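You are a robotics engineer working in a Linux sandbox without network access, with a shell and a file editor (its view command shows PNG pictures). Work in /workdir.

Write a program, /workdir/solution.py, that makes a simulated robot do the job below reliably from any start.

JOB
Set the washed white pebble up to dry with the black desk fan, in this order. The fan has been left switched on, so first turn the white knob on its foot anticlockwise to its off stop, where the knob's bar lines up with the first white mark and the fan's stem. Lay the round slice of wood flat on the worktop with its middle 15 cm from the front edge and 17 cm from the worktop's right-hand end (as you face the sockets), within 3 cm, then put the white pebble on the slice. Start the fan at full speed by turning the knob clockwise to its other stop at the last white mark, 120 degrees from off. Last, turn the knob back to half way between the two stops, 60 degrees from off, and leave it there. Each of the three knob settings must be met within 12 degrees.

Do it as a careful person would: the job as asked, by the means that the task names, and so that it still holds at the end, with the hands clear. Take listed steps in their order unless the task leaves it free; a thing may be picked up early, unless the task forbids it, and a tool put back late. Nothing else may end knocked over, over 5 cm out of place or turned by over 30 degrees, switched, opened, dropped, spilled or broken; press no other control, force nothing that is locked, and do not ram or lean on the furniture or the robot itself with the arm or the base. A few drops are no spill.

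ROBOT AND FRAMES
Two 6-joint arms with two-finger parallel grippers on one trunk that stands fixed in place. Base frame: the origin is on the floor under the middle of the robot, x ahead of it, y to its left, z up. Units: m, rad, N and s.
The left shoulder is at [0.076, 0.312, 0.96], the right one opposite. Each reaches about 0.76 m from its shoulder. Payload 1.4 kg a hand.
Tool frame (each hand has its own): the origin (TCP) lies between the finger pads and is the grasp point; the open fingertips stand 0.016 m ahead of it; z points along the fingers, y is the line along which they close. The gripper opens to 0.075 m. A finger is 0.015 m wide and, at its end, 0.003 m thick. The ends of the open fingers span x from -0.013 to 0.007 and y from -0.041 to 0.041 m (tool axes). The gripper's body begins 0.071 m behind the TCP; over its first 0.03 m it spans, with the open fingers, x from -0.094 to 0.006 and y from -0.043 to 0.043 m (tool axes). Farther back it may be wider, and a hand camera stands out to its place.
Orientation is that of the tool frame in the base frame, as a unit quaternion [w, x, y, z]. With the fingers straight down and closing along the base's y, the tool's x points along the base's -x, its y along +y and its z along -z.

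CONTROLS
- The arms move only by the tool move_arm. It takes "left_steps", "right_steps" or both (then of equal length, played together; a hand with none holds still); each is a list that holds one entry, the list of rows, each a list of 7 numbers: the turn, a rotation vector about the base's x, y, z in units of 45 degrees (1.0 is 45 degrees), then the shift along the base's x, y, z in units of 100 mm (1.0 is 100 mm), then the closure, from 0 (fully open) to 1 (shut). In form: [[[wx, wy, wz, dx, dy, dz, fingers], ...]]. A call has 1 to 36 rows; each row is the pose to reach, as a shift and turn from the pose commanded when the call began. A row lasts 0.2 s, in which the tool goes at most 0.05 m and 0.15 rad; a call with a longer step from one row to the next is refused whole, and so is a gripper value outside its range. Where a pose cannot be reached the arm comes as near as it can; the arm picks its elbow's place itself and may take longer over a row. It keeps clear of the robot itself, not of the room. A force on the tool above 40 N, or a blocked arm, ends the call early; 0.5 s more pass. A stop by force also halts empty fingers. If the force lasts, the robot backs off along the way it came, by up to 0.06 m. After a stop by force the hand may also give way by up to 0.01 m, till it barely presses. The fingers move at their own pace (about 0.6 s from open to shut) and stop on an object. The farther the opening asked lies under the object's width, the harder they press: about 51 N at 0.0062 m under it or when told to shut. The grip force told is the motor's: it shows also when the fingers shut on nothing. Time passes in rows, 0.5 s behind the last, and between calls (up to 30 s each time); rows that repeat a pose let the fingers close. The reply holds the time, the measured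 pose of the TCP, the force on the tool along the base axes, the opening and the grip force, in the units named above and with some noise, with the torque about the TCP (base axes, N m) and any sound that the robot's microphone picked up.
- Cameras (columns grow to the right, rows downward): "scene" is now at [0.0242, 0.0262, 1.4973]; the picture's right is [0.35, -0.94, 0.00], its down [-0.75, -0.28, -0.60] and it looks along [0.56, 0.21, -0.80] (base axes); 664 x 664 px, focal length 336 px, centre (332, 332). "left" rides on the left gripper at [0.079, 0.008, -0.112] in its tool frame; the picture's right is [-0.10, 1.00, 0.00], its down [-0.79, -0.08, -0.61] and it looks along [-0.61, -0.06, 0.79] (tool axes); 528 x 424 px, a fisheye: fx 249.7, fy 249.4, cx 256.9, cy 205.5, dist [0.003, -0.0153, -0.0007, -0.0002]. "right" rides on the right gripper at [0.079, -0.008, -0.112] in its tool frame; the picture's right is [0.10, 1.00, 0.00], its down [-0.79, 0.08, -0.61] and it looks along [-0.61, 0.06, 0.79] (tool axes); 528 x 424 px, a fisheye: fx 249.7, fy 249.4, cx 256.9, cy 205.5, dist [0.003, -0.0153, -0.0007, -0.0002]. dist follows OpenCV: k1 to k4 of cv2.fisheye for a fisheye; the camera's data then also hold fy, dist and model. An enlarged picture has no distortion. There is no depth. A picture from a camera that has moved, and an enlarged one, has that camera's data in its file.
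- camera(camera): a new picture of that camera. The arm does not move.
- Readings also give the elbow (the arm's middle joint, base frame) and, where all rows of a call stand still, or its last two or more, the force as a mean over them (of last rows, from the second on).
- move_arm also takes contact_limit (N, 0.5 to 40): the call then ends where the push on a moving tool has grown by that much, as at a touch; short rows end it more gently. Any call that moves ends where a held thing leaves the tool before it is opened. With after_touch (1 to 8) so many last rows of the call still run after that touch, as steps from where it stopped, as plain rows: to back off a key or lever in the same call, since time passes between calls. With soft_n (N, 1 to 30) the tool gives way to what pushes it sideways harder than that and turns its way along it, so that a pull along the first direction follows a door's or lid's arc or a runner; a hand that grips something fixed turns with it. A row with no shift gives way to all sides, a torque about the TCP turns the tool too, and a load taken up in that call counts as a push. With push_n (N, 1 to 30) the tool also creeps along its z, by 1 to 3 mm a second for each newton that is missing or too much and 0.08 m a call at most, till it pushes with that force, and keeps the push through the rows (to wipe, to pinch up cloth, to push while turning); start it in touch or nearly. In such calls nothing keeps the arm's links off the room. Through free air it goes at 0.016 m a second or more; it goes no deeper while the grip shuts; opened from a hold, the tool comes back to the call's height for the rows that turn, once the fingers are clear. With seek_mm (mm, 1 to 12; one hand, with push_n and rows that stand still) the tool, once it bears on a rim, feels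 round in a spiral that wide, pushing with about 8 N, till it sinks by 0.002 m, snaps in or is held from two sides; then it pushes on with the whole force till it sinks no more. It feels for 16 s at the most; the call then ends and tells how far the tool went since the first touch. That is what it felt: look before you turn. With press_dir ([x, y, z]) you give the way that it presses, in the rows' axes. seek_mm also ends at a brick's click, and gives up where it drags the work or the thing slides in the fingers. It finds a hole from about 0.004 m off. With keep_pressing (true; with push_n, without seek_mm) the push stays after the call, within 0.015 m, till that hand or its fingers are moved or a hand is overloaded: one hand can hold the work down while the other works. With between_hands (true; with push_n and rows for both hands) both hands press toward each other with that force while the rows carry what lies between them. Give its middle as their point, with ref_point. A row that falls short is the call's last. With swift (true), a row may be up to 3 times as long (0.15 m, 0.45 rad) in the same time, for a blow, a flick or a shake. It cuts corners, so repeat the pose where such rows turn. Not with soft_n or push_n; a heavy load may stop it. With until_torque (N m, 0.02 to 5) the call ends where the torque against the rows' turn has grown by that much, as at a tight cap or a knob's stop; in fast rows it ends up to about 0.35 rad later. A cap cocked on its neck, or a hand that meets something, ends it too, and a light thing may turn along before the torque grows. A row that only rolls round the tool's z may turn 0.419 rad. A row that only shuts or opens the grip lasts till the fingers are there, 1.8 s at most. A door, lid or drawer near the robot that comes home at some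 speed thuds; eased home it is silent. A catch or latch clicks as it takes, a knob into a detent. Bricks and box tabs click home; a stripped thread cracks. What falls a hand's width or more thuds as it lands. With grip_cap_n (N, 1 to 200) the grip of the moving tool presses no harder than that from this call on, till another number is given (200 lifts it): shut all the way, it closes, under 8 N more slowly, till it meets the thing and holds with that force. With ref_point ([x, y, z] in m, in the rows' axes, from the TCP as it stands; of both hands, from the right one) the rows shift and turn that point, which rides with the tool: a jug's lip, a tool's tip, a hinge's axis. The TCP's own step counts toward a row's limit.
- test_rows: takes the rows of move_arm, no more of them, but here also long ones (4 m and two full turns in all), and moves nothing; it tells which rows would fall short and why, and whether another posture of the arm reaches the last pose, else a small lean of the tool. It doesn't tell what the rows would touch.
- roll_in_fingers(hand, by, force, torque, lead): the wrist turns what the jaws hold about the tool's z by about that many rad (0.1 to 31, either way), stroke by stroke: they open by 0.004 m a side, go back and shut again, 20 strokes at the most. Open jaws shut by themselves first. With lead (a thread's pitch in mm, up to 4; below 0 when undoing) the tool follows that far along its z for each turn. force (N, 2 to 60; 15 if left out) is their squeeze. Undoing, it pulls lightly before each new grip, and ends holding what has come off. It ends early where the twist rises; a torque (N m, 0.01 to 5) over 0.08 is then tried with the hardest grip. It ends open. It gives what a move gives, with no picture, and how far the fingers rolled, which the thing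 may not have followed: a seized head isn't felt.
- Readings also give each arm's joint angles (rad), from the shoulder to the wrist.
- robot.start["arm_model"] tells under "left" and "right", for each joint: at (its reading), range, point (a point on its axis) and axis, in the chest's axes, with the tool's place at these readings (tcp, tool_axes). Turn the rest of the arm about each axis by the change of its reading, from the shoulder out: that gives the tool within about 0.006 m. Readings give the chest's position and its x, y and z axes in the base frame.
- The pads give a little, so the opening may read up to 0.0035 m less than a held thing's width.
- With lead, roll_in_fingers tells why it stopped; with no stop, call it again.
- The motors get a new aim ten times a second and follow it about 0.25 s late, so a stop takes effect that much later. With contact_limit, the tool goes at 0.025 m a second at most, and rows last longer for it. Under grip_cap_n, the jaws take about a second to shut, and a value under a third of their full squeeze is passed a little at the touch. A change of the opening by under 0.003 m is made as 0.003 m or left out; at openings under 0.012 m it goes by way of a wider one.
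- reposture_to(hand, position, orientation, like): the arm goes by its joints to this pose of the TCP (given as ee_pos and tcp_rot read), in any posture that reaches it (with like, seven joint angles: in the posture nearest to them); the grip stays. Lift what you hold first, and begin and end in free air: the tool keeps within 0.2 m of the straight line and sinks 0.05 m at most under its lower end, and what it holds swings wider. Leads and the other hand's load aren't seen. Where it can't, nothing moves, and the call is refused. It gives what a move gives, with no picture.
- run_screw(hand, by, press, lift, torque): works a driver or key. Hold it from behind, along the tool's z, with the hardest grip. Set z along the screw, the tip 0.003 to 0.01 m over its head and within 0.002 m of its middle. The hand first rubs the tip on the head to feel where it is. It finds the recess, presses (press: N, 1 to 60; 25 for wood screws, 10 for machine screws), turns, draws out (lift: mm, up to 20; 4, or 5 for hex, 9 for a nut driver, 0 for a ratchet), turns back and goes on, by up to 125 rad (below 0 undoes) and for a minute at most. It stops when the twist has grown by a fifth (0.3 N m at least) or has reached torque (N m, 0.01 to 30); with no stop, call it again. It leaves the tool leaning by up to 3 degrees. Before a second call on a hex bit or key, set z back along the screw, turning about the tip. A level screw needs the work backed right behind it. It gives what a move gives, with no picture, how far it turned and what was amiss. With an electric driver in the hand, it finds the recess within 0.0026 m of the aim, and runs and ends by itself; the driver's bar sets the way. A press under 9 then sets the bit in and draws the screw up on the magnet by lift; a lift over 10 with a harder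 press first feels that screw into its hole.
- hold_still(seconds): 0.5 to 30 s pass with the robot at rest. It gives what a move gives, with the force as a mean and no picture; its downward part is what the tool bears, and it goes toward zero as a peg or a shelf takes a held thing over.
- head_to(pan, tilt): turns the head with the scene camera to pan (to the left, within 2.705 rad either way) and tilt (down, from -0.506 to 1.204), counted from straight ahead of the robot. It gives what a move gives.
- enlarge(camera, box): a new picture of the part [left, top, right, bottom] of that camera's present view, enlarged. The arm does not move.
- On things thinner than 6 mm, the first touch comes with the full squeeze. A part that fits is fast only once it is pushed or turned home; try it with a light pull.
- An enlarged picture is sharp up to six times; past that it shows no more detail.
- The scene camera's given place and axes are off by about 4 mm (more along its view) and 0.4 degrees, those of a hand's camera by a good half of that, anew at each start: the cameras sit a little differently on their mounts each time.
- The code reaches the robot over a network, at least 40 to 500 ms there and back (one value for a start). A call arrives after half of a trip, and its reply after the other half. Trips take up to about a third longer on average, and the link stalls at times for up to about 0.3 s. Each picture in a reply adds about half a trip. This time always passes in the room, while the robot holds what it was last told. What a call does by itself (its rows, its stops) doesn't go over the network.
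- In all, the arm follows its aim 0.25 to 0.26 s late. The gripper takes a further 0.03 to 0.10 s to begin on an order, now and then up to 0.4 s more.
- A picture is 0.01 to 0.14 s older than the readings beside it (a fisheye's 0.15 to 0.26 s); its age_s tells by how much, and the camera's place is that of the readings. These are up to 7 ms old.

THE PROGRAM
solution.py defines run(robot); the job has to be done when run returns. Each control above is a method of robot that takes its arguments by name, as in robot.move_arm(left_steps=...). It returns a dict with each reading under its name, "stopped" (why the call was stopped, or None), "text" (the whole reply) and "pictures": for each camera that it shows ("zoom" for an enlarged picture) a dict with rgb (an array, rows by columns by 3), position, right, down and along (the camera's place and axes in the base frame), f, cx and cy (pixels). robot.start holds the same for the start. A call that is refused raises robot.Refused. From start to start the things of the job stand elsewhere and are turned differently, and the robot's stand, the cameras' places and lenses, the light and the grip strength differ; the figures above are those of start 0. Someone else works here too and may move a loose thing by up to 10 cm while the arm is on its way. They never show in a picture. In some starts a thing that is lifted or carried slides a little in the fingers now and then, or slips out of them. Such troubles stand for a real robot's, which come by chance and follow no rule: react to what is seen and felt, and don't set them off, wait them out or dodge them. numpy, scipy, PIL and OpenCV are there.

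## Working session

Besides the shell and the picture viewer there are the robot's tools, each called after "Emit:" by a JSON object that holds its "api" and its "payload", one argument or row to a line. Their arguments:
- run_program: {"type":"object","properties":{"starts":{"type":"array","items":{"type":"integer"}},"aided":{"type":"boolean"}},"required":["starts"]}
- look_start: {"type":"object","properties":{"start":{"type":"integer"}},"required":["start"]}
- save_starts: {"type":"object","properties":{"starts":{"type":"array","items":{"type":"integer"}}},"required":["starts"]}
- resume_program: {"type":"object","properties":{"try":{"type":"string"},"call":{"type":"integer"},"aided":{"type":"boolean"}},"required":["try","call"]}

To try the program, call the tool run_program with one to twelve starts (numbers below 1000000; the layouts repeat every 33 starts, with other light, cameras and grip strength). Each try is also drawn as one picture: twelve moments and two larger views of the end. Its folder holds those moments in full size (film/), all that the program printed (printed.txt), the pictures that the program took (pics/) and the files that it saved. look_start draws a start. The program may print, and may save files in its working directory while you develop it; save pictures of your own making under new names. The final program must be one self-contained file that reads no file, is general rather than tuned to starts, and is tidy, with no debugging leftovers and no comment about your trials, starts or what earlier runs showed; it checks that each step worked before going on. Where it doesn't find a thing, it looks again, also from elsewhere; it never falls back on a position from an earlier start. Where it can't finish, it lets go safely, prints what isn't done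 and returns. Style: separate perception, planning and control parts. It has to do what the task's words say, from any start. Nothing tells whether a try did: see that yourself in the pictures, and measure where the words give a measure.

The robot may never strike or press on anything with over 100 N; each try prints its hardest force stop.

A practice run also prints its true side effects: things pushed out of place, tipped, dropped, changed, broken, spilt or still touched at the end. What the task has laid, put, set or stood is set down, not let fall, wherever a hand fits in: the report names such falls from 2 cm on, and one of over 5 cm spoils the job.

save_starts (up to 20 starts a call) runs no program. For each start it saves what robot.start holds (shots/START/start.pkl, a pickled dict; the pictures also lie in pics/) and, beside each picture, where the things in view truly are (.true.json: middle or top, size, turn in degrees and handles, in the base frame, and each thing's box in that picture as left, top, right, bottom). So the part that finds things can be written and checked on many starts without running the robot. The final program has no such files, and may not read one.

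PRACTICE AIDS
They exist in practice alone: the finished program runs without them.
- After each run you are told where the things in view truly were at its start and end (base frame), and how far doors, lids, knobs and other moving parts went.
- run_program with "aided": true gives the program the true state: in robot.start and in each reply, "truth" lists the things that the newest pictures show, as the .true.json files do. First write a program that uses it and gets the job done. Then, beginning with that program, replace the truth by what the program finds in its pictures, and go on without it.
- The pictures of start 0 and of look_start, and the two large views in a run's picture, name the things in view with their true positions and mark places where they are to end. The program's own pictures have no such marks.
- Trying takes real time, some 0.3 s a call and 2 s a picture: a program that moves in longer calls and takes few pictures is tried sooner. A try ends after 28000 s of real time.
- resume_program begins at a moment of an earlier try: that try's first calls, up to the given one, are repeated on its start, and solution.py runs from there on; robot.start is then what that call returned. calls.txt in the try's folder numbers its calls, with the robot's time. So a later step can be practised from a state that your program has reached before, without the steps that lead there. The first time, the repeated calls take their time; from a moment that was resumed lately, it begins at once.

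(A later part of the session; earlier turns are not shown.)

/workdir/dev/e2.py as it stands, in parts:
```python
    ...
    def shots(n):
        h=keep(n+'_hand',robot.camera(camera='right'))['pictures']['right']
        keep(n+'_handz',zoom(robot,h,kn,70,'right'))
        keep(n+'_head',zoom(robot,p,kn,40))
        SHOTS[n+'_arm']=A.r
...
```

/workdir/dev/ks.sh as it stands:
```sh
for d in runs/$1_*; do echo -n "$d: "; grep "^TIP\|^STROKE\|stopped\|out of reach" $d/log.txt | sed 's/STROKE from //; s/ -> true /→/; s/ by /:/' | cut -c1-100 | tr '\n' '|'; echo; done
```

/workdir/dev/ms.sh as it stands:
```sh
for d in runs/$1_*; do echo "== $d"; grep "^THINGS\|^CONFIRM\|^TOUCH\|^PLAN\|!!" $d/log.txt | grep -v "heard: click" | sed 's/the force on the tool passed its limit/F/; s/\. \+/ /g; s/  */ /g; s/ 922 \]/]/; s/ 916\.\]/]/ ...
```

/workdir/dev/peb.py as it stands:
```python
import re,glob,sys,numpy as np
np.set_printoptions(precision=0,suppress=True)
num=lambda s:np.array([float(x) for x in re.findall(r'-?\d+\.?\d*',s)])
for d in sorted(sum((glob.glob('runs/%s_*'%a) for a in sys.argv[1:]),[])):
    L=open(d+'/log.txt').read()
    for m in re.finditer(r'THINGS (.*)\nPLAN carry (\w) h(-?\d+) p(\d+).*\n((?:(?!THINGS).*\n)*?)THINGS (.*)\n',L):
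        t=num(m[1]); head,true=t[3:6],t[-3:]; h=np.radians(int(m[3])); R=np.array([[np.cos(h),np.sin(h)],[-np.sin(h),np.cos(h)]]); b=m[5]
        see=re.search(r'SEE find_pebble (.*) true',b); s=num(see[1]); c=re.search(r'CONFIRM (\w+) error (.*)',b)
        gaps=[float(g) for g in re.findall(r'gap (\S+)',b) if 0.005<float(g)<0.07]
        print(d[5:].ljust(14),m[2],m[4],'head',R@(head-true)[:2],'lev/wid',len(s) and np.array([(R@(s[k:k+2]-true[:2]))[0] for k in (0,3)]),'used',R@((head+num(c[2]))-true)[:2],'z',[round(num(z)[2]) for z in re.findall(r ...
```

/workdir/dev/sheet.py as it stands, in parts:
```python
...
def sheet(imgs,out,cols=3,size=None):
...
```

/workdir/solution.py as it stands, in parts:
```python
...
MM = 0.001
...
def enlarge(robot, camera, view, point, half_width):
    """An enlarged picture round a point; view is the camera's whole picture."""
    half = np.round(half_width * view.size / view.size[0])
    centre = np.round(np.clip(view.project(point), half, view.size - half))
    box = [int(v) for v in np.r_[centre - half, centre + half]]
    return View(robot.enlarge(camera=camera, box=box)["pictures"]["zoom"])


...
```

Emit:
{"api": "run_program", "payload": {
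  "starts": [26,27,28,29,30,31,32],
  "aided": true
}}

```text
start 26: the program ran to its end; ended at 254 s after 184 calls; force stops 0; side effects: none; picture: runs/025_start26/film.png
truly, at the start (base frame, m): desk fan speed dial middle [0.713, -0.13, 0.957], turned to 85.0 degrees (shut 0.0, open 120.0); wood plaque middle [0.465, 0.013, 0.916], turned -11.0 degrees; spot before the fan top [0.498, -0.13, 0.91], turned 0.0 degrees; white quartz pebble middle [0.604, 0.063, 0.926], turned 120.0 degrees; measuring jug middle [0.528, 0.31, 0.982], turned -90.0 degrees; kettle switch middle [0.671, 0.273, 0.948], turned to 0.0 degrees (shut 0.0, open 14.0); left cupboard door middle [0.397, 0.311, 0.51], turned to 0.0 degrees (shut 0.0, open 94.0); right cupboard door middle [0.397, -0.082, 0.51], turned to 0.0 degrees (shut 0.0, open 94.0)
truly, at the end (base frame, m): desk fan speed dial middle [0.713, -0.13, 0.957], turned to 59.9 degrees (shut 0.0, open 120.0); wood plaque middle [0.503, -0.122, 0.916], turned -1.0 degrees; spot before the fan top [0.498, -0.13, 0.91], turned 0.0 degrees; white quartz pebble middle [0.511, -0.121, 0.938], turned 100.0 degrees; measuring jug middle [0.528, 0.31, 0.982], turned -90.0 degrees; desk fan vanes middle [0.741, -0.13, 1.175], turned to 244743.6 degrees (shut 0.0, open 180.0); desk fan middle [0.783, -0.13, 1.109], turned -90.0 degrees
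truly, parts that move: desk fan speed dial turns from 0 (shut) to 120 (open) degrees: 85 at the start, -0 to 120 on the way, 59.9 at the end; kettle switch turns from 0 (shut) to 14 (open) degrees: 0 at the start, 0 to 0 on the way, 0 at the end; left cupboard door turns from 0 (shut) to 94 (open) degrees: 0 at the start, 0 to 0 on the way, 0 at the end; right cupboard door turns from 0 (shut) to 94 (open) degrees: 0 at the start, 0 to 0 on the way, 0 at the end; desk fan vanes turns from 0 (shut) to 180 (open) degrees: 55.8 at the start, 55.8 to 244744 on the way, 244744 at the end; fan socket switch turns from -7 (shut) to 7 (open) degrees: 7 at the start, 7 to 7 on the way, 7 at the end; kettle socket switch turns from -7 (shut) to 7 (open) degrees: 7 at the start, 7 to 7 on the way, 7 at the end; kettle lid turns from 0 (shut) to 82 (open) degrees: -0 at the start, -0 to -0 on the way, -0 at the end
Done: the pebble lies on the slice before the fan, which runs at half speed.

start 27: the program ran to its end; ended at 356 s after 239 calls; force stops 0; side effects: none; picture: runs/025_start27/film.png
truly, at the start (base frame, m): desk fan speed dial middle [0.663, -0.03, 0.957], turned to 85.0 degrees (shut 0.0, open 120.0); wood plaque middle [0.428, 0.048, 0.916], turned 165.0 degrees; spot before the fan top [0.448, -0.03, 0.91], turned 0.0 degrees; white quartz pebble middle [0.554, 0.188, 0.926], turned 36.0 degrees; measuring jug middle [0.478, 0.41, 0.982], turned -90.0 degrees; kettle switch middle [0.621, 0.373, 0.948], turned to 0.0 degrees (shut 0.0, open 14.0); desk fan middle [0.733, -0.03, 1.109], turned -90.0 degrees
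truly, at the end (base frame, m): desk fan speed dial middle [0.663, -0.03, 0.957], turned to 60.0 degrees (shut 0.0, open 120.0); wood plaque middle [0.449, -0.021, 0.916], turned 165.0 degrees; spot before the fan top [0.448, -0.03, 0.91], turned 0.0 degrees; white quartz pebble middle [0.459, -0.028, 0.938], turned 8.0 degrees; measuring jug middle [0.478, 0.41, 0.982], turned -90.0 degrees; kettle switch middle [0.621, 0.373, 0.948], turned to 0.0 degrees (shut 0.0, open 14.0); desk fan vanes middle [0.691, -0.03, 1.175], turned to 493683.5 degrees (shut 0.0, open 180.0); desk fan middle [0.733, -0.03, 1.109], turned -90.0 degrees
truly, parts that move: desk fan speed dial turns from 0 (shut) to 120 (open) degrees: 85 at the start, 0 to 120 on the way, 60 at the end; kettle switch turns from 0 (shut) to 14 (open) degrees: 0 at the start, 0 to 0 on the way, 0 at the end; desk fan vanes turns from 0 (shut) to 180 (open) degrees: 55.8 at the start, 55.8 to 493684 on the way, 493684 at the end; fan socket switch turns from -7 (shut) to 7 (open) degrees: 7 at the start, 7 to 7 on the way, 7 at the end; kettle socket switch turns from -7 (shut) to 7 (open) degrees: 7 at the start, 7 to 7 on the way, 7 at the end; right cupboard door turns from 0 (shut) to 94 (open) degrees: 0 at the start, 0 to 0 on the way, 0 at the end; kettle lid turns from 0 (shut) to 82 (open) degrees: -0 at the start, -0 to -0 on the way, -0 at the end
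Done: the pebble lies on the slice before the fan, which runs at half speed.

start 28: the program ran to its end; ended at 340 s after 208 calls; force stops 0; side effects: none; picture: runs/025_start28/film.png
truly, at the start (base frame, m): desk fan speed dial middle [0.663, -0.08, 0.957], turned to 85.0 degrees (shut 0.0, open 120.0); wood plaque middle [0.43, 0.177, 0.916], turned 99.0 degrees; spot before the fan top [0.448, -0.08, 0.91], turned 0.0 degrees; white quartz pebble middle [0.561, 0.116, 0.926], turned 177.0 degrees; measuring jug middle [0.478, 0.36, 0.982], turned -90.0 degrees; kettle switch middle [0.621, 0.323, 0.948], turned to 0.0 degrees (shut 0.0, open 14.0)
truly, at the end (base frame, m): desk fan speed dial middle [0.663, -0.08, 0.957], turned to 59.9 degrees (shut 0.0, open 120.0); wood plaque middle [0.445, -0.084, 0.916], turned 105.0 degrees; spot before the fan top [0.448, -0.08, 0.91], turned 0.0 degrees; white quartz pebble middle [0.45, -0.073, 0.938], turned 154.0 degrees; measuring jug middle [0.478, 0.36, 0.982], turned -90.0 degrees; desk fan vanes middle [0.691, -0.08, 1.175], turned to 322151.2 degrees (shut 0.0, open 180.0); kettle switch middle [0.621, 0.323, 0.948], turned to 0.0 degrees (shut 0.0, open 14.0); desk fan middle [0.733, -0.08, 1.109], turned -90.0 degrees
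truly, parts that move: desk fan speed dial turns from 0 (shut) to 120 (open) degrees: 85 at the start, -0 to 120 on the way, 59.9 at the end; kettle switch turns from 0 (shut) to 14 (open) degrees: 0 at the start, 0 to 0 on the way, 0 at the end; desk fan vanes turns from 0 (shut) to 180 (open) degrees: 55.8 at the start, 55.8 to 322151 on the way, 322151 at the end; fan socket switch turns from -7 (shut) to 7 (open) degrees: 7 at the start, 7 to 7 on the way, 7 at the end; kettle socket switch turns from -7 (shut) to 7 (open) degrees: 7 at the start, 7 to 7 on the way, 7 at the end; kettle lid turns from 0 (shut) to 82 (open) degrees: -0 at the start, -0 to -0 on the way, -0 at the end; left cupboard door turns from 0 (shut) to 94 (open) degrees: 0 at the start, 0 to 0 on the way, 0 at the end; right cupboard door turns from 0 (shut) to 94 (open) degrees: 0 at the start, 0 to 0 on the way, 0 at the end
Done: the pebble lies on the slice before the fan, which runs at half speed.

start 29: the program ran to its end; ended at 256 s after 187 calls; force stops 0; side effects: none; picture: runs/025_start29/film.png
truly, at the start (base frame, m): desk fan speed dial middle [0.663, -0.18, 0.957], turned to 85.0 degrees (shut 0.0, open 120.0); wood plaque middle [0.462, -0.028, 0.916], turned -102.0 degrees; spot before the fan top [0.448, -0.18, 0.91], turned 0.0 degrees; white quartz pebble middle [0.573, -0.027, 0.926], turned 68.0 degrees; measuring jug middle [0.478, 0.26, 0.982], turned -90.0 degrees; desk fan middle [0.733, -0.18, 1.109], turned -90.0 degrees
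truly, at the end (base frame, m): desk fan speed dial middle [0.663, -0.18, 0.957], turned to 60.1 degrees (shut 0.0, open 120.0); wood plaque middle [0.446, -0.183, 0.916], turned -96.0 degrees; spot before the fan top [0.448, -0.18, 0.91], turned 0.0 degrees; white quartz pebble middle [0.446, -0.176, 0.938], turned 57.0 degrees; measuring jug middle [0.478, 0.26, 0.982], turned -90.0 degrees; desk fan vanes middle [0.691, -0.18, 1.175], turned to 234923.8 degrees (shut 0.0, open 180.0); desk fan middle [0.733, -0.18, 1.109], turned -90.0 degrees; kettle switch middle [0.621, 0.223, 0.948], turned to 0.0 degrees (shut 0.0, open 14.0)
truly, parts that move: desk fan speed dial turns from 0 (shut) to 120 (open) degrees: 85 at the start, -0 to 120 on the way, 60.1 at the end; kettle switch turns from 0 (shut) to 14 (open) degrees: 0 at the start, 0 to 0 on the way, 0 at the end; desk fan vanes turns from 0 (shut) to 180 (open) degrees: 55.8 at the start, 55.8 to 234924 on the way, 234924 at the end; fan socket switch turns from -7 (shut) to 7 (open) degrees: 7 at the start, 7 to 7 on the way, 7 at the end; kettle socket switch turns from -7 (shut) to 7 (open) degrees: 7 at the start, 7 to 7 on the way, 7 at the end; kettle lid turns from 0 (shut) to 82 (open) degrees: -0 at the start, -0 to -0 on the way, -0 at the end; right cupboard door turns from 0 (shut) to 94 (open) degrees: 0 at the start, 0 to 0 on the way, 0 at the end
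Done: the pebble lies on the slice before the fan, which runs at half speed.

start 30: the program ran to its end; ended at 417 s after 234 calls; force stops 0; side effects: none; picture: runs/025_start30/film.png
truly, at the start (base frame, m): desk fan speed dial middle [0.663, -0.08, 0.957], turned to 85.0 degrees (shut 0.0, open 120.0); wood plaque middle [0.42, 0.186, 0.916], turned 36.0 degrees; spot before the fan top [0.448, -0.08, 0.91], turned 0.0 degrees; white quartz pebble middle [0.537, 0.159, 0.926], turned -66.0 degrees; measuring jug middle [0.478, 0.36, 0.982], turned -90.0 degrees; kettle switch middle [0.621, 0.323, 0.948], turned to 0.0 degrees (shut 0.0, open 14.0)
truly, at the end (base frame, m): desk fan speed dial middle [0.663, -0.08, 0.957], turned to 60.1 degrees (shut 0.0, open 120.0); wood plaque middle [0.449, -0.069, 0.916], turned 78.0 degrees; spot before the fan top [0.448, -0.08, 0.91], turned 0.0 degrees; white quartz pebble middle [0.456, -0.062, 0.938], turned -114.0 degrees; measuring jug middle [0.478, 0.36, 0.982], turned -90.0 degrees; desk fan vanes middle [0.691, -0.08, 1.175], turned to 461015.4 degrees (shut 0.0, open 180.0); kettle switch middle [0.621, 0.323, 0.948], turned to 0.0 degrees (shut 0.0, open 14.0); desk fan middle [0.733, -0.08, 1.109], turned -90.0 degrees
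truly, parts that move: desk fan speed dial turns from 0 (shut) to 120 (open) degrees: 85 at the start, -0 to 120 on the way, 60.1 at the end; kettle switch turns from 0 (shut) to 14 (open) degrees: 0 at the start, 0 to 0 on the way, 0 at the end; desk fan vanes turns from 0 (shut) to 180 (open) degrees: 55.8 at the start, 55.8 to 461015 on the way, 461015 at the end; fan socket switch turns from -7 (shut) to 7 (open) degrees: 7 at the start, 7 to 7 on the way, 7 at the end; kettle socket switch turns from -7 (shut) to 7 (open) degrees: 7 at the start, 7 to 7 on the way, 7 at the end; kettle lid turns from 0 (shut) to 82 (open) degrees: -0 at the start, -0 to -0 on the way, -0 at the end; left cupboard door turns from 0 (shut) to 94 (open) degrees: 0 at the start, 0 to 0 on the way, 0 at the end; right cupboard door turns from 0 (shut) to 94 (open) degrees: 0 at the start, 0 to 0 on the way, 0 at the end
Done: the pebble lies on the slice before the fan, which runs at half speed.

start 31: the program ran to its end; ended at 395 s after 252 calls; force stops 0; side effects: none; picture: runs/025_start31/film.png
truly, at the start (base frame, m): desk fan speed dial middle [0.663, -0.03, 0.957], turned to 85.0 degrees (shut 0.0, open 120.0); wood plaque middle [0.427, 0.114, 0.916], turned 32.0 degrees; spot before the fan top [0.448, -0.03, 0.91], turned 0.0 degrees; white quartz pebble middle [0.571, 0.158, 0.926], turned -114.0 degrees; measuring jug middle [0.478, 0.41, 0.982], turned -90.0 degrees; kettle switch middle [0.621, 0.373, 0.948], turned to 0.0 degrees (shut 0.0, open 14.0)
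truly, at the end (base frame, m): desk fan speed dial middle [0.663, -0.03, 0.957], turned to 60.1 degrees (shut 0.0, open 120.0); wood plaque middle [0.443, -0.036, 0.916], turned 35.0 degrees; spot before the fan top [0.448, -0.03, 0.91], turned 0.0 degrees; white quartz pebble middle [0.445, -0.044, 0.938], turned -140.0 degrees; measuring jug middle [0.478, 0.41, 0.982], turned -90.0 degrees; kettle switch middle [0.621, 0.373, 0.948], turned to 0.0 degrees (shut 0.0, open 14.0); desk fan vanes middle [0.691, -0.03, 1.175], turned to 440401.9 degrees (shut 0.0, open 180.0); desk fan middle [0.733, -0.03, 1.109], turned -90.0 degrees
truly, parts that move: desk fan speed dial turns from 0 (shut) to 120 (open) degrees: 85 at the start, -0 to 120 on the way, 60.1 at the end; kettle switch turns from 0 (shut) to 14 (open) degrees: 0 at the start, 0 to 0 on the way, 0 at the end; desk fan vanes turns from 0 (shut) to 180 (open) degrees: 55.8 at the start, 55.8 to 440402 on the way, 440402 at the end; fan socket switch turns from -7 (shut) to 7 (open) degrees: 7 at the start, 7 to 7 on the way, 7 at the end; kettle socket switch turns from -7 (shut) to 7 (open) degrees: 7 at the start, 7 to 7 on the way, 7 at the end; kettle lid turns from 0 (shut) to 82 (open) degrees: -0 at the start, -0 to -0 on the way, -0 at the end; right cupboard door turns from 0 (shut) to 94 (open) degrees: 0 at the start, 0 to 0 on the way, 0 at the end
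Done: the pebble lies on the slice before the fan, which runs at half speed.

start 32: the program ran to its end; ended at 320 s after 206 calls; force stops 0; side effects: none; picture: runs/025_start32/film.png
truly, at the start (base frame, m): desk fan speed dial middle [0.663, -0.13, 0.957], turned to 85.0 degrees (shut 0.0, open 120.0); wood plaque middle [0.415, 0.034, 0.916], turned -108.0 degrees; spot before the fan top [0.448, -0.13, 0.91], turned 0.0 degrees; white quartz pebble middle [0.579, 0.052, 0.926], turned -152.0 degrees; measuring jug middle [0.478, 0.31, 0.982], turned -90.0 degrees; kettle switch middle [0.621, 0.273, 0.948], turned to 0.0 degrees (shut 0.0, open 14.0)
truly, at the end (base frame, m): desk fan speed dial middle [0.663, -0.13, 0.957], turned to 60.0 degrees (shut 0.0, open 120.0); wood plaque middle [0.451, -0.127, 0.916], turned -108.0 degrees; spot before the fan top [0.448, -0.13, 0.91], turned 0.0 degrees; white quartz pebble middle [0.457, -0.123, 0.938], turned -176.0 degrees; measuring jug middle [0.478, 0.31, 0.982], turned -90.0 degrees; desk fan vanes middle [0.691, -0.13, 1.175], turned to 287283.0 degrees (shut 0.0, open 180.0); desk fan middle [0.733, -0.13, 1.109], turned -90.0 degrees; kettle switch middle [0.621, 0.273, 0.948], turned to 0.0 degrees (shut 0.0, open 14.0)
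truly, parts that move: desk fan speed dial turns from 0 (shut) to 120 (open) degrees: 85 at the start, -0 to 120 on the way, 60 at the end; kettle switch turns from 0 (shut) to 14 (open) degrees: 0 at the start, 0 to 0 on the way, 0 at the end; desk fan vanes turns from 0 (shut) to 180 (open) degrees: 55.8 at the start, 55.8 to 287283 on the way, 287283 at the end; fan socket switch turns from -7 (shut) to 7 (open) degrees: 7 at the start, 7 to 7 on the way, 7 at the end; kettle socket switch turns from -7 (shut) to 7 (open) degrees: 7 at the start, 7 to 7 on the way, 7 at the end; kettle lid turns from 0 (shut) to 82 (open) degrees: -0 at the start, -0 to -0 on the way, -0 at the end; right cupboard door turns from 0 (shut) to 94 (open) degrees: 0 at the start, 0 to 0 on the way, 0 at the end
Done: the pebble lies on the slice before the fan, which runs at half speed.
```

```bash
cd /workdir; sh dev/ks.sh 025; sh dev/ms.sh 025; python dev/peb.py 025
```

```text
runs/025_start26: TIP [-0.6 -2.   1.4]|85:-88→0.0|-1:125→60.2|59:65→119.7|119:-59→71.3|71:-11→39.0|38:22→59.9|
runs/025_start27: TIP [-1.2  0.5  2.7]|85:-88→81.1|81:-84→0.2|-1:125→50.0|49:75→76.2|76:48→119.4|119:-59→78.4|78:-18→51.2|50:10→76.7|77:-16→59.9|
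runs/025_start28: TIP [ 4.8 -0.2 -1.9]|86:-89→-0.0|0:125→48.2|48:76→79.8|80:44→119.5|120:-59→77.1|78:-17→59.7|
runs/025_start29: TIP [0.4 1.1 2. ]|85:-89→0.1|0:124→72.2|73:52→119.8|120:-60→78.2|79:-18→60.3|
runs/025_start30: TIP [-0.1 -0.6 -0.8]|85:-89→0.2|-0:125→45.6|45:79→78.5|79:46→120.0|120:-60→81.9|82:-22→60.4|
runs/025_start31: TIP [-1.2  2.   1.2]|86:-89→-0.0|0:124→60.3|61:64→120.0|121:-60→76.2|77:-16→60.2|
runs/025_start32: TIP [-0.  -1.5 -4.5]|85:-89→0.1|-0:125→0.0|-0:125→60.0|59:65→119.5|119:-59→79.5|80:-19→60.0|
== runs/025_start26
THINGS [464 11.2] [600.1 63.6 926.5] goal [ 495.6 -129.9] true [465 13] [604 63 926.]
PLAN draw r h96 p42 to [ 495.6 -129.9] leeway 0.0
CONFIRM True error [ 1.4 11.8 8.9]
TOUCH error [ 1.4 11.8 12.4]
THINGS [ 502.4 -122] [600.2 63.6 926.5] goal [ 495.6 -129.9] true [ 503 -122] [604 63 926.]
PLAN carry l h-24 p46 -> l h-44 p46 [ 502.4 -122 ]
CONFIRM True error [6.5 0.2 1.7]
TOUCH error [6.5 0.2 2.8]
TOUCH error [6.5 0.2 6.9]
THINGS [ 503.1 -122.1] [ 509.8 -118.9 938.5] goal [ 495.6 -129.9] true [ 503 -122] [ 511 -121 938.]
THINGS [ 503.1 -122.1] [ 509.9 -118.9 938.5] goal [ 495.6 -129.9] true [ 503 -122] [ 511 -121 938.]
== runs/025_start27
THINGS [422.1 39.5] [547.2 182.6 926.5] goal [440.5 -38.8] true [428 48] [554 188 926.]
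PLAN draw r h108 p37 to [440.5 -38.8] leeway 0.0
CONFIRM True error [ 5.6 28.6 11.9]
TOUCH error [ 5.6 28.6 15.3]
THINGS [442.8 -29.5] [547.3 182.6 926.5] goal [440.5 -38.8] true [449 -21] [554 188 926.]
PLAN carry l h-14 p37 -> l h-41 p37 [442.8 -29.5]
CONFIRM True error [9.5 7.2 0 ]
TOUCH error [ 9.5 7.2 -0.5]
TOUCH error [9.5 7.2 4.1]
THINGS [443.5 -29.7] [450.8 -33.1 938.5] goal [440.5 -38.8] true [449 -21] [459 -28 938.]
THINGS [443.6 -29.8] [450.8 -33.2 938.5] goal [440.5 -38.8] true [449 -21] [459 -28 938.]
== runs/025_start28
THINGS [429.8 170.6] [559.6 112.5 926.5] goal [446.7 -83] true [430 177] [561 116 926.]
PLAN draw l h12 p37 to [386.7 142 ] leeway 0.0
CONFIRM True error [3.9 3.7 5.9]
TOUCH error [3.9 3.7 6 ]
THINGS [384.1 144.4] [559.5 112.5 926.5] goal [446.7 -83] true [384 150] [561 116 926.]
PLAN draw r h96 p46 to [446.7 -83 ] leeway 0.0
CONFIRM True error [-3.9 -3.3 -6.1]
TOUCH error [-3.9 -3.3 2.7]
THINGS [443.4 -87] [559.5 112.6 926.5] goal [446.7 -83] true [445 -84] [561 116 926.]
PLAN carry l h-21 p37 -> l h-45 p37 [443.4 -87 ]
CONFIRM True error [12.7 0.1 0 ]
TOUCH error [12.7 0.1 7.4]
TOUCH error [12.7 0.1 15.5]
THINGS [443.6 -87.2] [448 -73.2 938.5] goal [446.7 -83] true [445 -84] [450 -73 938.]
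THINGS [443.6 -87.2] [447.8 -73.1 938.5] goal [446.7 -83] true [445 -84] [450 -73 938.]
== runs/025_start29
THINGS [461.2 -25.4] [573 -22.5 926.5] goal [ 445.6 -176] true [462 -28] [573 -27 926.]
PLAN draw r h84 p37 to [ 445.6 -176 ] leeway 0.0
CONFIRM True error [ 2.2 -2.6 -5.8]
TOUCH error [ 2.2 -2.6 -0.1]
THINGS [ 444.4 -179.8] [572.7 -22.5 926.5] goal [ 445.6 -176] true [ 445 -183] [573 -27 926.]
PLAN carry r h28 p42 -> r h17 p42 [ 444.4 -179.8]
CONFIRM True error [3 3.6 0 ]
TOUCH error [3 3.6 1.1]
TOUCH error [3 3.6 5.1]
THINGS [ 444.5 -179.9] [ 444.3 -168.5 938.5] goal [ 445.6 -176] true [ 446 -183] [ 446 -176 938.]
THINGS [ 444.5 -179.8] [ 444.2 -168.3 938.5] goal [ 445.6 -176] true [ 446 -183] [ 446 -176 938.]
== runs/025_start30
THINGS [413.6 179] [531.2 155.2 926.5] goal [441.2 -85.5] true [420 186] [537 159 926.]
PLAN draw l h-24 p42 to [351.2 184.5] leeway 0.0
CONFIRM True error [ 4.9 -2.5 10 ]
TOUCH error [ 4.9 -2.5 8.2]
THINGS [344.1 181.8] [531.2 155.1 926.5] goal [441.2 -85.5] true [350 189] [537 159 926.]
PLAN draw r h60 p46 to [351.2 4.5] leeway 0.0
CONFIRM True error [ 1.8 28.1 18 ]
TOUCH error [ 1.8 28.1 17.8]
THINGS [350.3 10.6] [531.2 155.1 926.5] goal [441.2 -85.5] true [356 17] [537 159 926.]
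PLAN draw r h108 p37 to [441.2 -85.5] leeway 0.0
CONFIRM True error [ 6.1 20.4 10.5]
TOUCH error [ 6.1 20.4 9.5]
THINGS [442.9 -74.9] [531.2 155.2 926.5] goal [441.2 -85.5] true [449 -69] [537 159 926.]
PLAN carry l h3 p37 -> l h-44 p37 [442.9 -74.9]
CONFIRM True error [14.3 -1.6 0 ]
TOUCH error [14.3 -1.6 7.5]
TOUCH error [14.3 -1.6 11.2]
THINGS [443.6 -74.9] [449 -65.5 938.5] goal [441.2 -85.5] true [449 -69] [456 -62 938.]
THINGS [443.6 -75] [449 -65.6 938.5] goal [441.2 -85.5] true [449 -69] [456 -62 938.]
== runs/025_start31
THINGS [431.4 119.5] [577.8 166.6 926.5] goal [448.9 -25.5] true [427 114] [571 158 926.]
PLAN draw r h84 p46 to [448.9 -25.5] leeway 0.0
CONFIRM True error [-10.4 2.9 6.1]
TOUCH error [-10.4 2.9 19.2]
THINGS [363.6 -8.1] [577.7 166.6 926.5] goal [448.9 -25.5] true [360 -13] [571 158 926.]
PLAN draw r h108 p37 to [418.9 -70.5] leeway 0.0
CONFIRM True error [-10.6 -0.1 2.4]
TOUCH error [-10.6 -0.1 6.8]
THINGS [417.1 -65.5] [577.8 166.7 926.5] goal [448.9 -25.5] true [414 -70] [571 158 926.]
PLAN draw l h-108 p42 to [448.9 -25.5] leeway 0.0
CONFIRM True error [-6.9 -5.8 1.7]
TOUCH error [-6.9 -5.8 4 ]
THINGS [446.9 -30.7] [577.7 166.6 926.5] goal [448.9 -25.5] true [443 -36] [571 158 926.]
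PLAN carry l h-14 p37 -> l h-41 p37 [446.9 -30.7]
CONFIRM True error [-3 -8.6 -1.7]
TOUCH error [-3 -8.6 -2.1]
TOUCH error [-3 -8.6 2.7]
THINGS [446.7 -30.4] [447.1 -36.2 938.5] goal [448.9 -25.5] true [443 -36] [445 -44 938.]
THINGS [446.7 -30.4] [447.1 -36.2 938.5] goal [448.9 -25.5] true [443 -36] [445 -44 938.]
== runs/025_start32
THINGS [416.6 35.7] [581.1 56.4 926.5] goal [ 450 -127.1] true [415 34] [579 52 926.]
PLAN draw r h96 p37 to [ 450 -127.1] leeway 0.0
CONFIRM True error [-4.2 -0.7 0.9]
TOUCH error [-4.2 -0.7 4.6]
THINGS [ 453 -124.5] [580.9 56.4 926.5] goal [ 450 -127.1] true [ 451 -127] [579 52 926.]
PLAN carry l h-25 p42 -> l h-47 p42 [ 453 -124.5]
CONFIRM True error [4.6 0.7 1.6]
TOUCH error [4.6 0.7 4.7]
TOUCH error [ 4.6 0.7 13.7]
THINGS [ 453.1 -124.7] [ 458.8 -117.1 938.5] goal [ 450 -127.1] true [ 451 -127] [ 457 -123 938.]
THINGS [ 453.1 -124.7] [ 458.6 -117.2 938.5] goal [ 450 -127.1] true [ 451 -127] [ 457 -123 938.]
025_start26    l 46 head [-4. -1.] lev/wid [5. 2.] used [2. 2.] z [3, 7] gap [0.0514] [0.051]   end [7. 4.]
025_start27    l 37 head [-5. -7.] lev/wid [ 2. 13.] used [2. 2.] z [0, 4] gap [0.0502] [0.0502]   end [11. -4.]
025_start28    l 37 head [-0. -4.] lev/wid [12. 21.] used [12.  1.] z [7, 16] gap [0.0481] [0.0481]   end [ 1. 12.]
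025_start29    r 42 head [2. 4.] lev/wid [ 6. 30.] used [6. 6.] z [1, 5] gap [0.0497] [0.0497]   end [3. 6.]
025_start30    l 37 head [-6. -3.] lev/wid [ 8. 11.] used [ 8. -6.] z [8, 11] gap [0.049] [0.049]   end [7. 7.]
025_start31    l 37 head [ 4. 10.] lev/wid [1. 5.] used [4. 1.] z [-2, 3] gap [0.0515] [0.0513]   end [ 4. -7.]
025_start32    l 42 head [-0.  5.] lev/wid [6. 4.] used [4. 7.] z [5, 14] gap [0.0499] [0.0499]   end [4. 6.]
```

View /workdir/runs/025_start30/film.png

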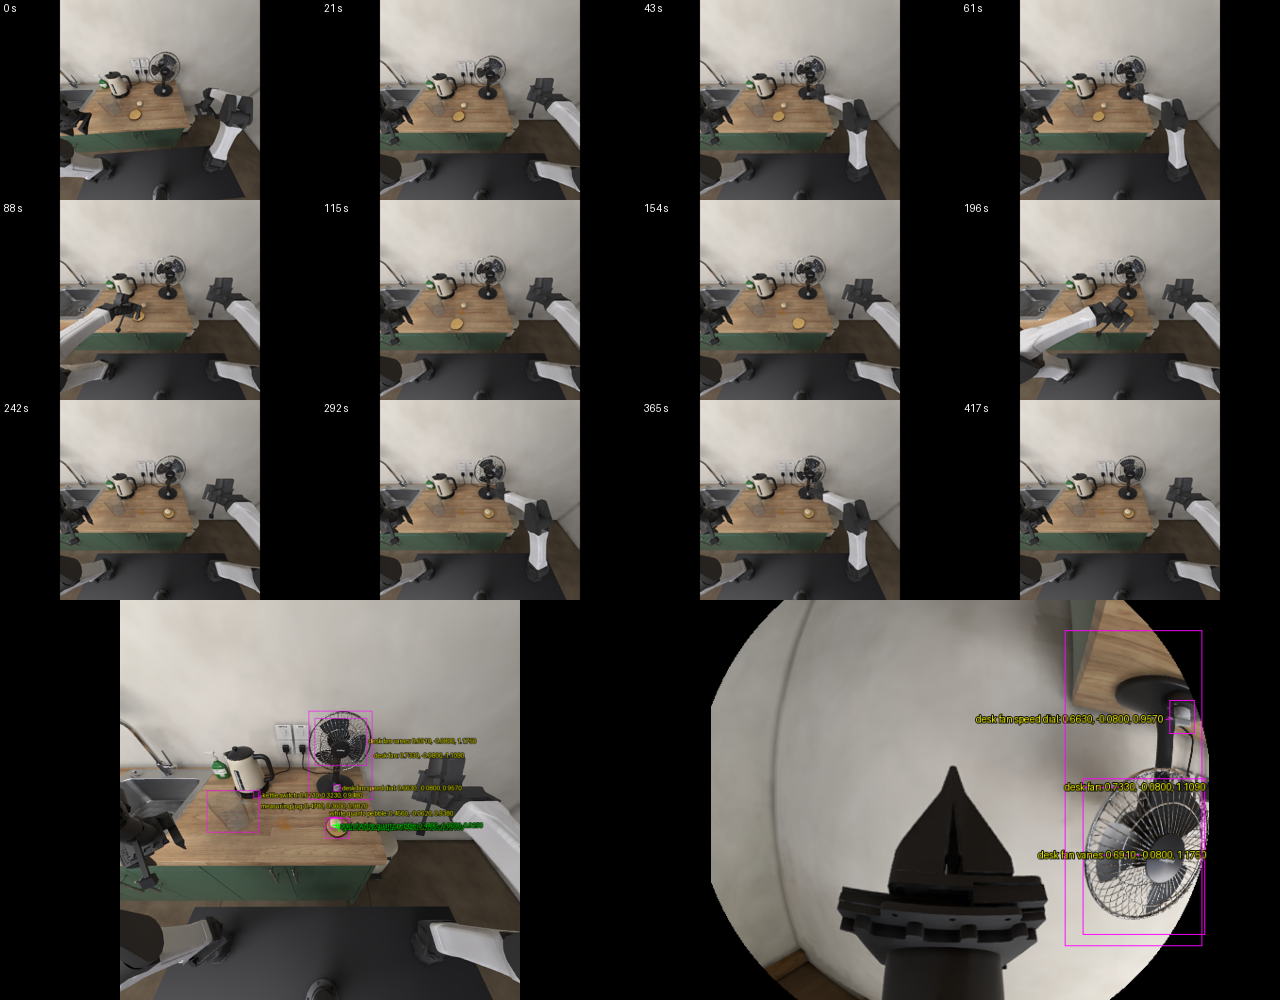

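```bash
cd /workdir; awk '/PLAN draw/{n++} n==1' runs/025_start31/log.txt | head -28 | cut -c1-200; awk '/PLAN draw/{n++} n==1' runs/024_start24/log.txt | head -24| cut -c1-200; grep -n "" runs/025_start31/calls.txt | sed -n '1,3p' | cut -c1-200; ls runs/025_start31/ runs/025_start31/film
```

```text
PLAN draw r h84 p46 to [448.9 -25.5] leeway 0.0
  mv r [ 296.7   43.4 1027.7] lag [-1.   1.4 -1.9] dq [ 2  5  1 -2 -6 -8] F [-3.1 -5.2 -4.4] gap 0.0751 dial -0.0
  mv r [427.1  81.7 995.5] lag [0.2 0.  2.3] dq [-1  0 -9  6 -3  2] F [4.5 2.6 1.3] gap 0.0751 dial -0.0
  pic 28 camera right
SEE find_slice (array([420.9, 134.6, 922. ]), array([420.9, 122.3, 928.1])) true [427. 114. 916.] [571. 158. 926.]
CONFIRM True error [-10.4   2.9   6.1]
  mv r [426.7 170.7 978. ] lag [-0.6  0.4  3.5] dq [  1 -11  11  -8   1   4] F [4.5 3.7 1.6] gap 0.0751 dial -0.0
  mv r [431.9 180.6 943.4] lag [ -5.8  -9.5 -18.6] dq [-1  4 34 23 12  1] F [8.4 7.9 5.2] gap 0.0751 dial -0.0
TOUCH error [-10.4   2.9  19.2]
  mv r [430.8 179.1 943.1] lag [ -4.7  -8.  -12.2] dq [-1  2 18 29 10  0] F [-2.2 -1.8  0.1] gap 0.0751 dial -0.0
  mv r [440.4  13.8 939.4] lag [ -3.5 -11.2  -8.5] dq [ -8  -7  23  24  25 -11] F [3.1 3.2 1. ] gap 0.0751 dial -0.0
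  mv r [440.4  12.4 957.6] lag [ 0.   1.4 -3.2] dq [ 5 11 -8  4  8  6] F [-5.  -3.3 -1.3] gap 0.0751 dial -0.0
  mv r [ 439.9   12.4 1017.8] lag [ 0.5  1.4 -3.9] dq [ 4 12 -6  2  6  7] F [-5.  -2.6 -2.2] gap 0.0751 dial -0.0
  mv r [ 297.    48.  1024.6] lag [-1.3 -3.2  1.2] dq [-1 -9  3 10  4  7] F [2.7 2.9 1.1] gap 0.0751 dial -0.0
  mv r [ 447.8 -357.  1117.7] lag [ 2.2 -3.   2.3] dq [-9  6 -9 -5 -3  1] F [-4.4  0.4 -5.3] gap 0.0751 dial -0.0
  pic 29 enlarge scene
SEE find_slice (array([363.6,  -8.1, 922. ]), array([359. ,  -8. , 930.2])) true [360. -13. 916.] [571. 158. 926.]
SEE find_pebble (array([577.7, 166.6, 926.5]), array([618.2, 179. , 883.2])) true [360. -13. 916.] [571. 158. 926.]
THINGS [363.6  -8.1 922. ] [577.7 166.6 926.5] goal [448.9 -25.5 910. ] true [360. -13. 916.] [571. 158. 926.]
PLAN draw r h96 p37 to [444.7 -74.7] leeway 0.0
  mv r [ 290.9   -6.9 1025.8] lag [ 0.3  2.8 -0. ] dq [  2  13 -14   6  -5  -4] F [-3.1 -3.3 -2.2] gap 0.0749 dial 85.0
  mv r [ 405.2   39.  1001.8] lag [ 0.8 -0.5 -3. ] dq [ -3  -4  20 -17  -5  -2] F [4.7 3.3 2.7] gap 0.0749 dial 85.0
  mv r [406.7  39.3 994.6] lag [-0.3 -1.   1.2] dq [-3 -3  2  2 -4  1] F [8.5 5.1 3.2] gap 0.0749 dial 85.0
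  pic 4 camera right
SEE find_slice (array([402.4,  90.7, 922. ]), array([403.6,  81.9, 927.5])) true [404.  73. 916.] [545.  84. 926.]
CONFIRM True error [1.3 7.9 5.5]
  mv r [397.4 131.7 977.2] lag [0.9 0.7 2.7] dq [ 0 -2 -5 -2  1  2] F [-4.8 -5.9 -2.7] gap 0.0749 dial 85.0
  mv r [396.4 132.3 935.9] lag [  1.9   0.1 -10.6] dq [  0  14  13 -19   9   0] F [3.  3.9 6. ] gap 0.0749 dial 85.0
  mv r [395.5 132.7 935.6] lag [  2.8  -0.3 -20.3] dq [  1  26  25 -34  18   0] F [3.1 3.5 7.3] gap 0.0749 dial 85.0
TOUCH error [ 1.3  7.9 10. ]
  mv r [395.3 132.4 935.8] lag [  3.   -0.  -13.1] dq [  1  30 -10  -2  18  -2] F [-5.9 -4.7 -0.3] gap 0.0749 dial 85.0
  mv r [445.2 -14.5 933. ] lag [  0.1 -16.6 -10.3] dq [-15   3  16  27  46 -20] F [4.6 4.  3.6] gap 0.0749 dial 85.0
  mv r [445.2 -30.3 933.2] lag [ -2.9 -17.9 -10.5] dq [-16   0  20  34  46 -13] F [4.6 4.7 3.1] gap 0.0749 dial 85.0
  mv r [445.6 -31.5 950.2] lag [-0.4  1.2 -2. ] dq [  5  10 -11   7   8   9] F [-6.1 -2.1 -2.9] gap 0.0749 dial 85.0
  mv r [ 445.3  -29.5 1010.6] lag [-0.1 -0.8 -4.9] dq [ 0  5  8 -3  4  2] F [-6.7 -2.4 -2.9] gap 0.0749 dial 85.0
  mv r [ 291.7   -2.2 1023.6] lag [-0.5 -1.9  2.2] dq [  1 -12   6   0   8   1] F [2.3 2.3 1.5] gap 0.0749 dial 85.0
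  mv r [ 446.6 -358.  1118.6] lag [ 3.4 -2.   1.4] dq [ -3   6   1 -20   6   7] F [-2.   0.3 -0.8] gap 0.0749 dial 85.0
  pic 5 enlarge scene
SEE find_slice (array([362.5, -76.7, 922. ]), array([363.9, -77. , 919.5])) true [364. -79. 916.] [545.  84. 926.]
SEE find_pebble (array([543.6,  87.9, 926.5]), array([587.8,  95.6, 876.1])) true [364. -79. 916.] [545.  84. 926.]
THINGS [362.5 -76.7 922. ] [543.6  87.9 926.5] goal [444.7 -74.7 910. ] true [364. -79. 916.] [545.  84. 926.]
1:1 2.2 s move_arm
2:2 4.0 s move_arm
3:3 7.2 s move_arm
runs/025_start31/:
calls.txt
film
film.png
log.txt
pics
printed.txt
shots.pkl
solution.py

runs/025_start31/film:
00_0s.png
01_18s.png
02_44s.png
03_66s.png
04_88s.png
05_119s.png
06_144s.png
07_184s.png
08_235s.png
09_286s.png
10_355s.png
11_395s.png
```

```bash
cd /workdir; grep -n " camera" runs/025_start31/calls.txt | head; sed -n '66,90p' runs/025_start31/calls.txt; grep -n " camera" runs/024_start24/calls.txt | head -3
```

```text
11:11 14.5 s camera
15:15 18.1 s camera
75:75 96.7 s camera
87:87 130.6 s camera
101:101 163.9 s camera
115:115 197.6 s camera
134:134 240.7 s camera
251:251 394.4 s camera
66 79.3 s move_arm
67 80.6 s move_arm
68 80.8 s enlarge
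69 82.4 s move_arm
70 84.3 s move_arm
71 87.7 s move_arm
72 87.8 s enlarge
73 92.5 s move_arm
74 96.5 s move_arm
75 96.7 s camera
76 100.7 s move_arm
77 104.6 s move_arm
78 105.7 s move_arm
79 109.6 s move_arm
80 111.3 s move_arm
81 113.0 s move_arm
82 114.9 s move_arm
83 118.8 s move_arm
84 119.1 s enlarge
85 125.9 s move_arm
86 130.4 s move_arm
87 130.6 s camera
88 134.6 s move_arm
89 138.4 s move_arm
90 139.9 s move_arm
5:5 8.3 s camera
12:12 21.5 s camera
26:26 55.7 s camera
```

```bash
cd /workdir; cat > dev/e10.py <<'EOF'

def run(robot):
    import pickle
    np.set_printoptions(precision=0, suppress=True)
    S=[]
    def snap():
        r=robot.camera(camera='right'); S.append(r['pictures']['right'])
        p=np.array(r['right_ee_pos'])
        r2=robot.enlarge(camera='scene',box=[190,230,400,440]); S.append(r2['pictures']['zoom'])
        T={t['name']:t for t in r['truth']+r2['truth']}
        print(p/MM,[np.array(T[n]['centre'])/MM for n in ('wood plaque',) if n in T], T.get('wood plaque',{}).get('turn'))
    snap()
    for k in range(5):
        robot.move_arm(right_steps=[[[0,0,0,0.022*j/3,-0.337*j/3,0,0] for j in (1,2,3,3)]])
        snap()
    pickle.dump(S,open('shots.pkl','wb'))
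EOF
cat src/*.py dev/e10.py > solution.py
```

```text
(no output)
```

Emit:
{"api": "resume_program", "payload": {
  "try": "runs/025_start31",
  "call": 78,
  "aided": true
}}

```text
start 31: the program crashed; ended at 106 s after 1 calls; force stops 0; side effects: wood plaque is still touched; picture: runs/026_start31/film.png
truly, at the start (base frame, m): desk fan speed dial middle [0.663, -0.03, 0.957], turned to 85.0 degrees (shut 0.0, open 120.0); wood plaque middle [0.427, 0.114, 0.916], turned 32.0 degrees; spot before the fan top [0.448, -0.03, 0.91], turned 0.0 degrees; white quartz pebble middle [0.571, 0.158, 0.926], turned -114.0 degrees; measuring jug middle [0.478, 0.41, 0.982], turned -90.0 degrees; kettle switch middle [0.621, 0.373, 0.948], turned to 0.0 degrees (shut 0.0, open 14.0)
truly, at the end (base frame, m): desk fan speed dial middle [0.663, -0.03, 0.957], turned to -0.0 degrees (shut 0.0, open 120.0); wood plaque middle [0.359, 0.15, 0.916], turned 36.0 degrees; spot before the fan top [0.448, -0.03, 0.91], turned 0.0 degrees; white quartz pebble middle [0.571, 0.158, 0.926], turned -114.0 degrees; measuring jug middle [0.478, 0.41, 0.982], turned -90.0 degrees; kettle switch middle [0.621, 0.373, 0.948], turned to 0.0 degrees (shut 0.0, open 14.0); kettle middle [0.718, 0.397, 1.024], turned -90.0 degrees; desk fan middle [0.733, -0.03, 1.109], turned -90.0 degrees; kettle base middle [0.718, 0.428, 0.921], turned -90.0 degrees; desk fan vanes middle [0.691, -0.03, 1.175], turned to 24726.9 degrees (shut 0.0, open 180.0); kettle lid middle [0.719, 0.425, 1.125], turned to -0.0 degrees (shut 0.0, open 82.0); desk fan cord middle [0.868, 0.097, 0.934]; kettle base cord middle [0.859, 0.306, 0.934]
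truly, parts that move: desk fan speed dial turns from 0 (shut) to 120 (open) degrees: 85 at the start, -0 to 85 on the way, -0 at the end; kettle switch turns from 0 (shut) to 14 (open) degrees: 0 at the start, 0 to 0 on the way, 0 at the end; desk fan vanes turns from 0 (shut) to 180 (open) degrees: 55.8 at the start, 55.8 to 24726.9 on the way, 24726.9 at the end; fan socket switch turns from -7 (shut) to 7 (open) degrees: 7 at the start, 7 to 7 on the way, 7 at the end; kettle socket switch turns from -7 (shut) to 7 (open) degrees: 7 at the start, 7 to 7 on the way, 7 at the end; kettle lid turns from 0 (shut) to 82 (open) degrees: -0 at the start, -0 to -0 on the way, -0 at the end
Traceback (most recent call last):
  File "solution.py", line 1276, in run
    snap()
    ~~~~^^
  File "solution.py", line 1272, in snap
    p=np.array(r['right_ee_pos'])
               ~^^^^^^^^^^^^^^^^
KeyError: 'right_ee_pos'
```

```bash
cd /workdir; cat > dev/e10.py <<'EOF'

def run(robot):
    import pickle
    np.set_printoptions(precision=0, suppress=True)
    S=[]
    def snap():
        r=robot.camera(camera='right'); S.append(dict(r['pictures']['right'],truth=r['truth']))
        r2=robot.enlarge(camera='scene',box=[190,230,400,440]); S.append(dict(r2['pictures']['zoom'],truth=r2['truth']))
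        T={t['name']:t for t in r['truth']+r2['truth']}
        print([np.array(T[n]['centre'])/MM for n in ('wood plaque',) if n in T], T.get('wood plaque',{}).get('turn'))
    snap()
    for k in range(3):
        r=robot.move_arm(right_steps=[[[0,0,0,0,0,-0.12*j/3,0] for j in (1,2,3,3)]])
        print(np.array(r['right_ee_pos'])/MM)
        snap()
    pickle.dump(S,open('shots.pkl','wb'))
EOF
cat src/*.py dev/e10.py > solution.py
```

```text
(no output)
```

Emit:
{"api": "resume_program", "payload": {
  "try": "runs/025_start31",
  "call": 76,
  "aided": true
}}

```text
start 31: the program ran to its end; ended at 108 s after 11 calls; force stops 0; side effects: wood plaque is still touched; picture: runs/027_start31/film.png
truly, at the start (base frame, m): desk fan speed dial middle [0.663, -0.03, 0.957], turned to 85.0 degrees (shut 0.0, open 120.0); wood plaque middle [0.427, 0.114, 0.916], turned 32.0 degrees; spot before the fan top [0.448, -0.03, 0.91], turned 0.0 degrees; white quartz pebble middle [0.571, 0.158, 0.926], turned -114.0 degrees; measuring jug middle [0.478, 0.41, 0.982], turned -90.0 degrees; kettle switch middle [0.621, 0.373, 0.948], turned to 0.0 degrees (shut 0.0, open 14.0)
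truly, at the end (base frame, m): desk fan speed dial middle [0.663, -0.03, 0.957], turned to -0.0 degrees (shut 0.0, open 120.0); wood plaque middle [0.362, 0.153, 0.916], turned 36.0 degrees; spot before the fan top [0.448, -0.03, 0.91], turned 0.0 degrees; white quartz pebble middle [0.571, 0.158, 0.926], turned -114.0 degrees; measuring jug middle [0.478, 0.41, 0.982], turned -90.0 degrees; kettle switch middle [0.621, 0.373, 0.948], turned to 0.0 degrees (shut 0.0, open 14.0); desk fan middle [0.733, -0.03, 1.109], turned -90.0 degrees; kettle middle [0.718, 0.397, 1.024], turned -90.0 degrees; kettle base middle [0.718, 0.428, 0.921], turned -90.0 degrees; desk fan vanes middle [0.691, -0.03, 1.175], turned to 24726.9 degrees (shut 0.0, open 180.0); kettle lid middle [0.719, 0.425, 1.125], turned to -0.0 degrees (shut 0.0, open 82.0); desk fan cord middle [0.868, 0.097, 0.934]; kettle base cord middle [0.859, 0.306, 0.934]
truly, parts that move: desk fan speed dial turns from 0 (shut) to 120 (open) degrees: 85 at the start, -0 to 85 on the way, -0 at the end; kettle switch turns from 0 (shut) to 14 (open) degrees: 0 at the start, 0 to 0 on the way, 0 at the end; desk fan vanes turns from 0 (shut) to 180 (open) degrees: 55.8 at the start, 55.8 to 24726.9 on the way, 24726.9 at the end; fan socket switch turns from -7 (shut) to 7 (open) degrees: 7 at the start, 7 to 7 on the way, 7 at the end; kettle socket switch turns from -7 (shut) to 7 (open) degrees: 7 at the start, 7 to 7 on the way, 7 at the end; kettle lid turns from 0 (shut) to 82 (open) degrees: -0 at the start, -0 to -0 on the way, -0 at the end
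[array([362., 153., 916.])] None
[426. 171. 960.]
[array([362., 153., 916.])] None
[426. 171. 948.]
[array([362., 153., 916.])] None
[427. 173. 948.]
[array([362., 153., 916.])] None
```

```bash
cd /workdir; python - <<'EOF'
import pickle,sys
from dev.sheet import sheet
A=pickle.load(open('runs/025_start31/shots.pkl','rb')); B=pickle.load(open('runs/027_start31/shots.pkl','rb'))
sheet([('confirm',A[28]['rgb']),('skim',B[0]['rgb']),('skim',B[1]['rgb']),('lower',B[2]['rgb']),('down',B[4]['rgb']),('down',B[5]['rgb'])],'view/a.jpg',cols=3,size=480)
print([ (t['name'],t['centre']) for t in A[28]['truth'] if 'wood' in t['name']], A[28].get('age_s'))
EOF
```

```text
[('wood plaque', [0.427, 0.114, 0.916])] 0.218
```

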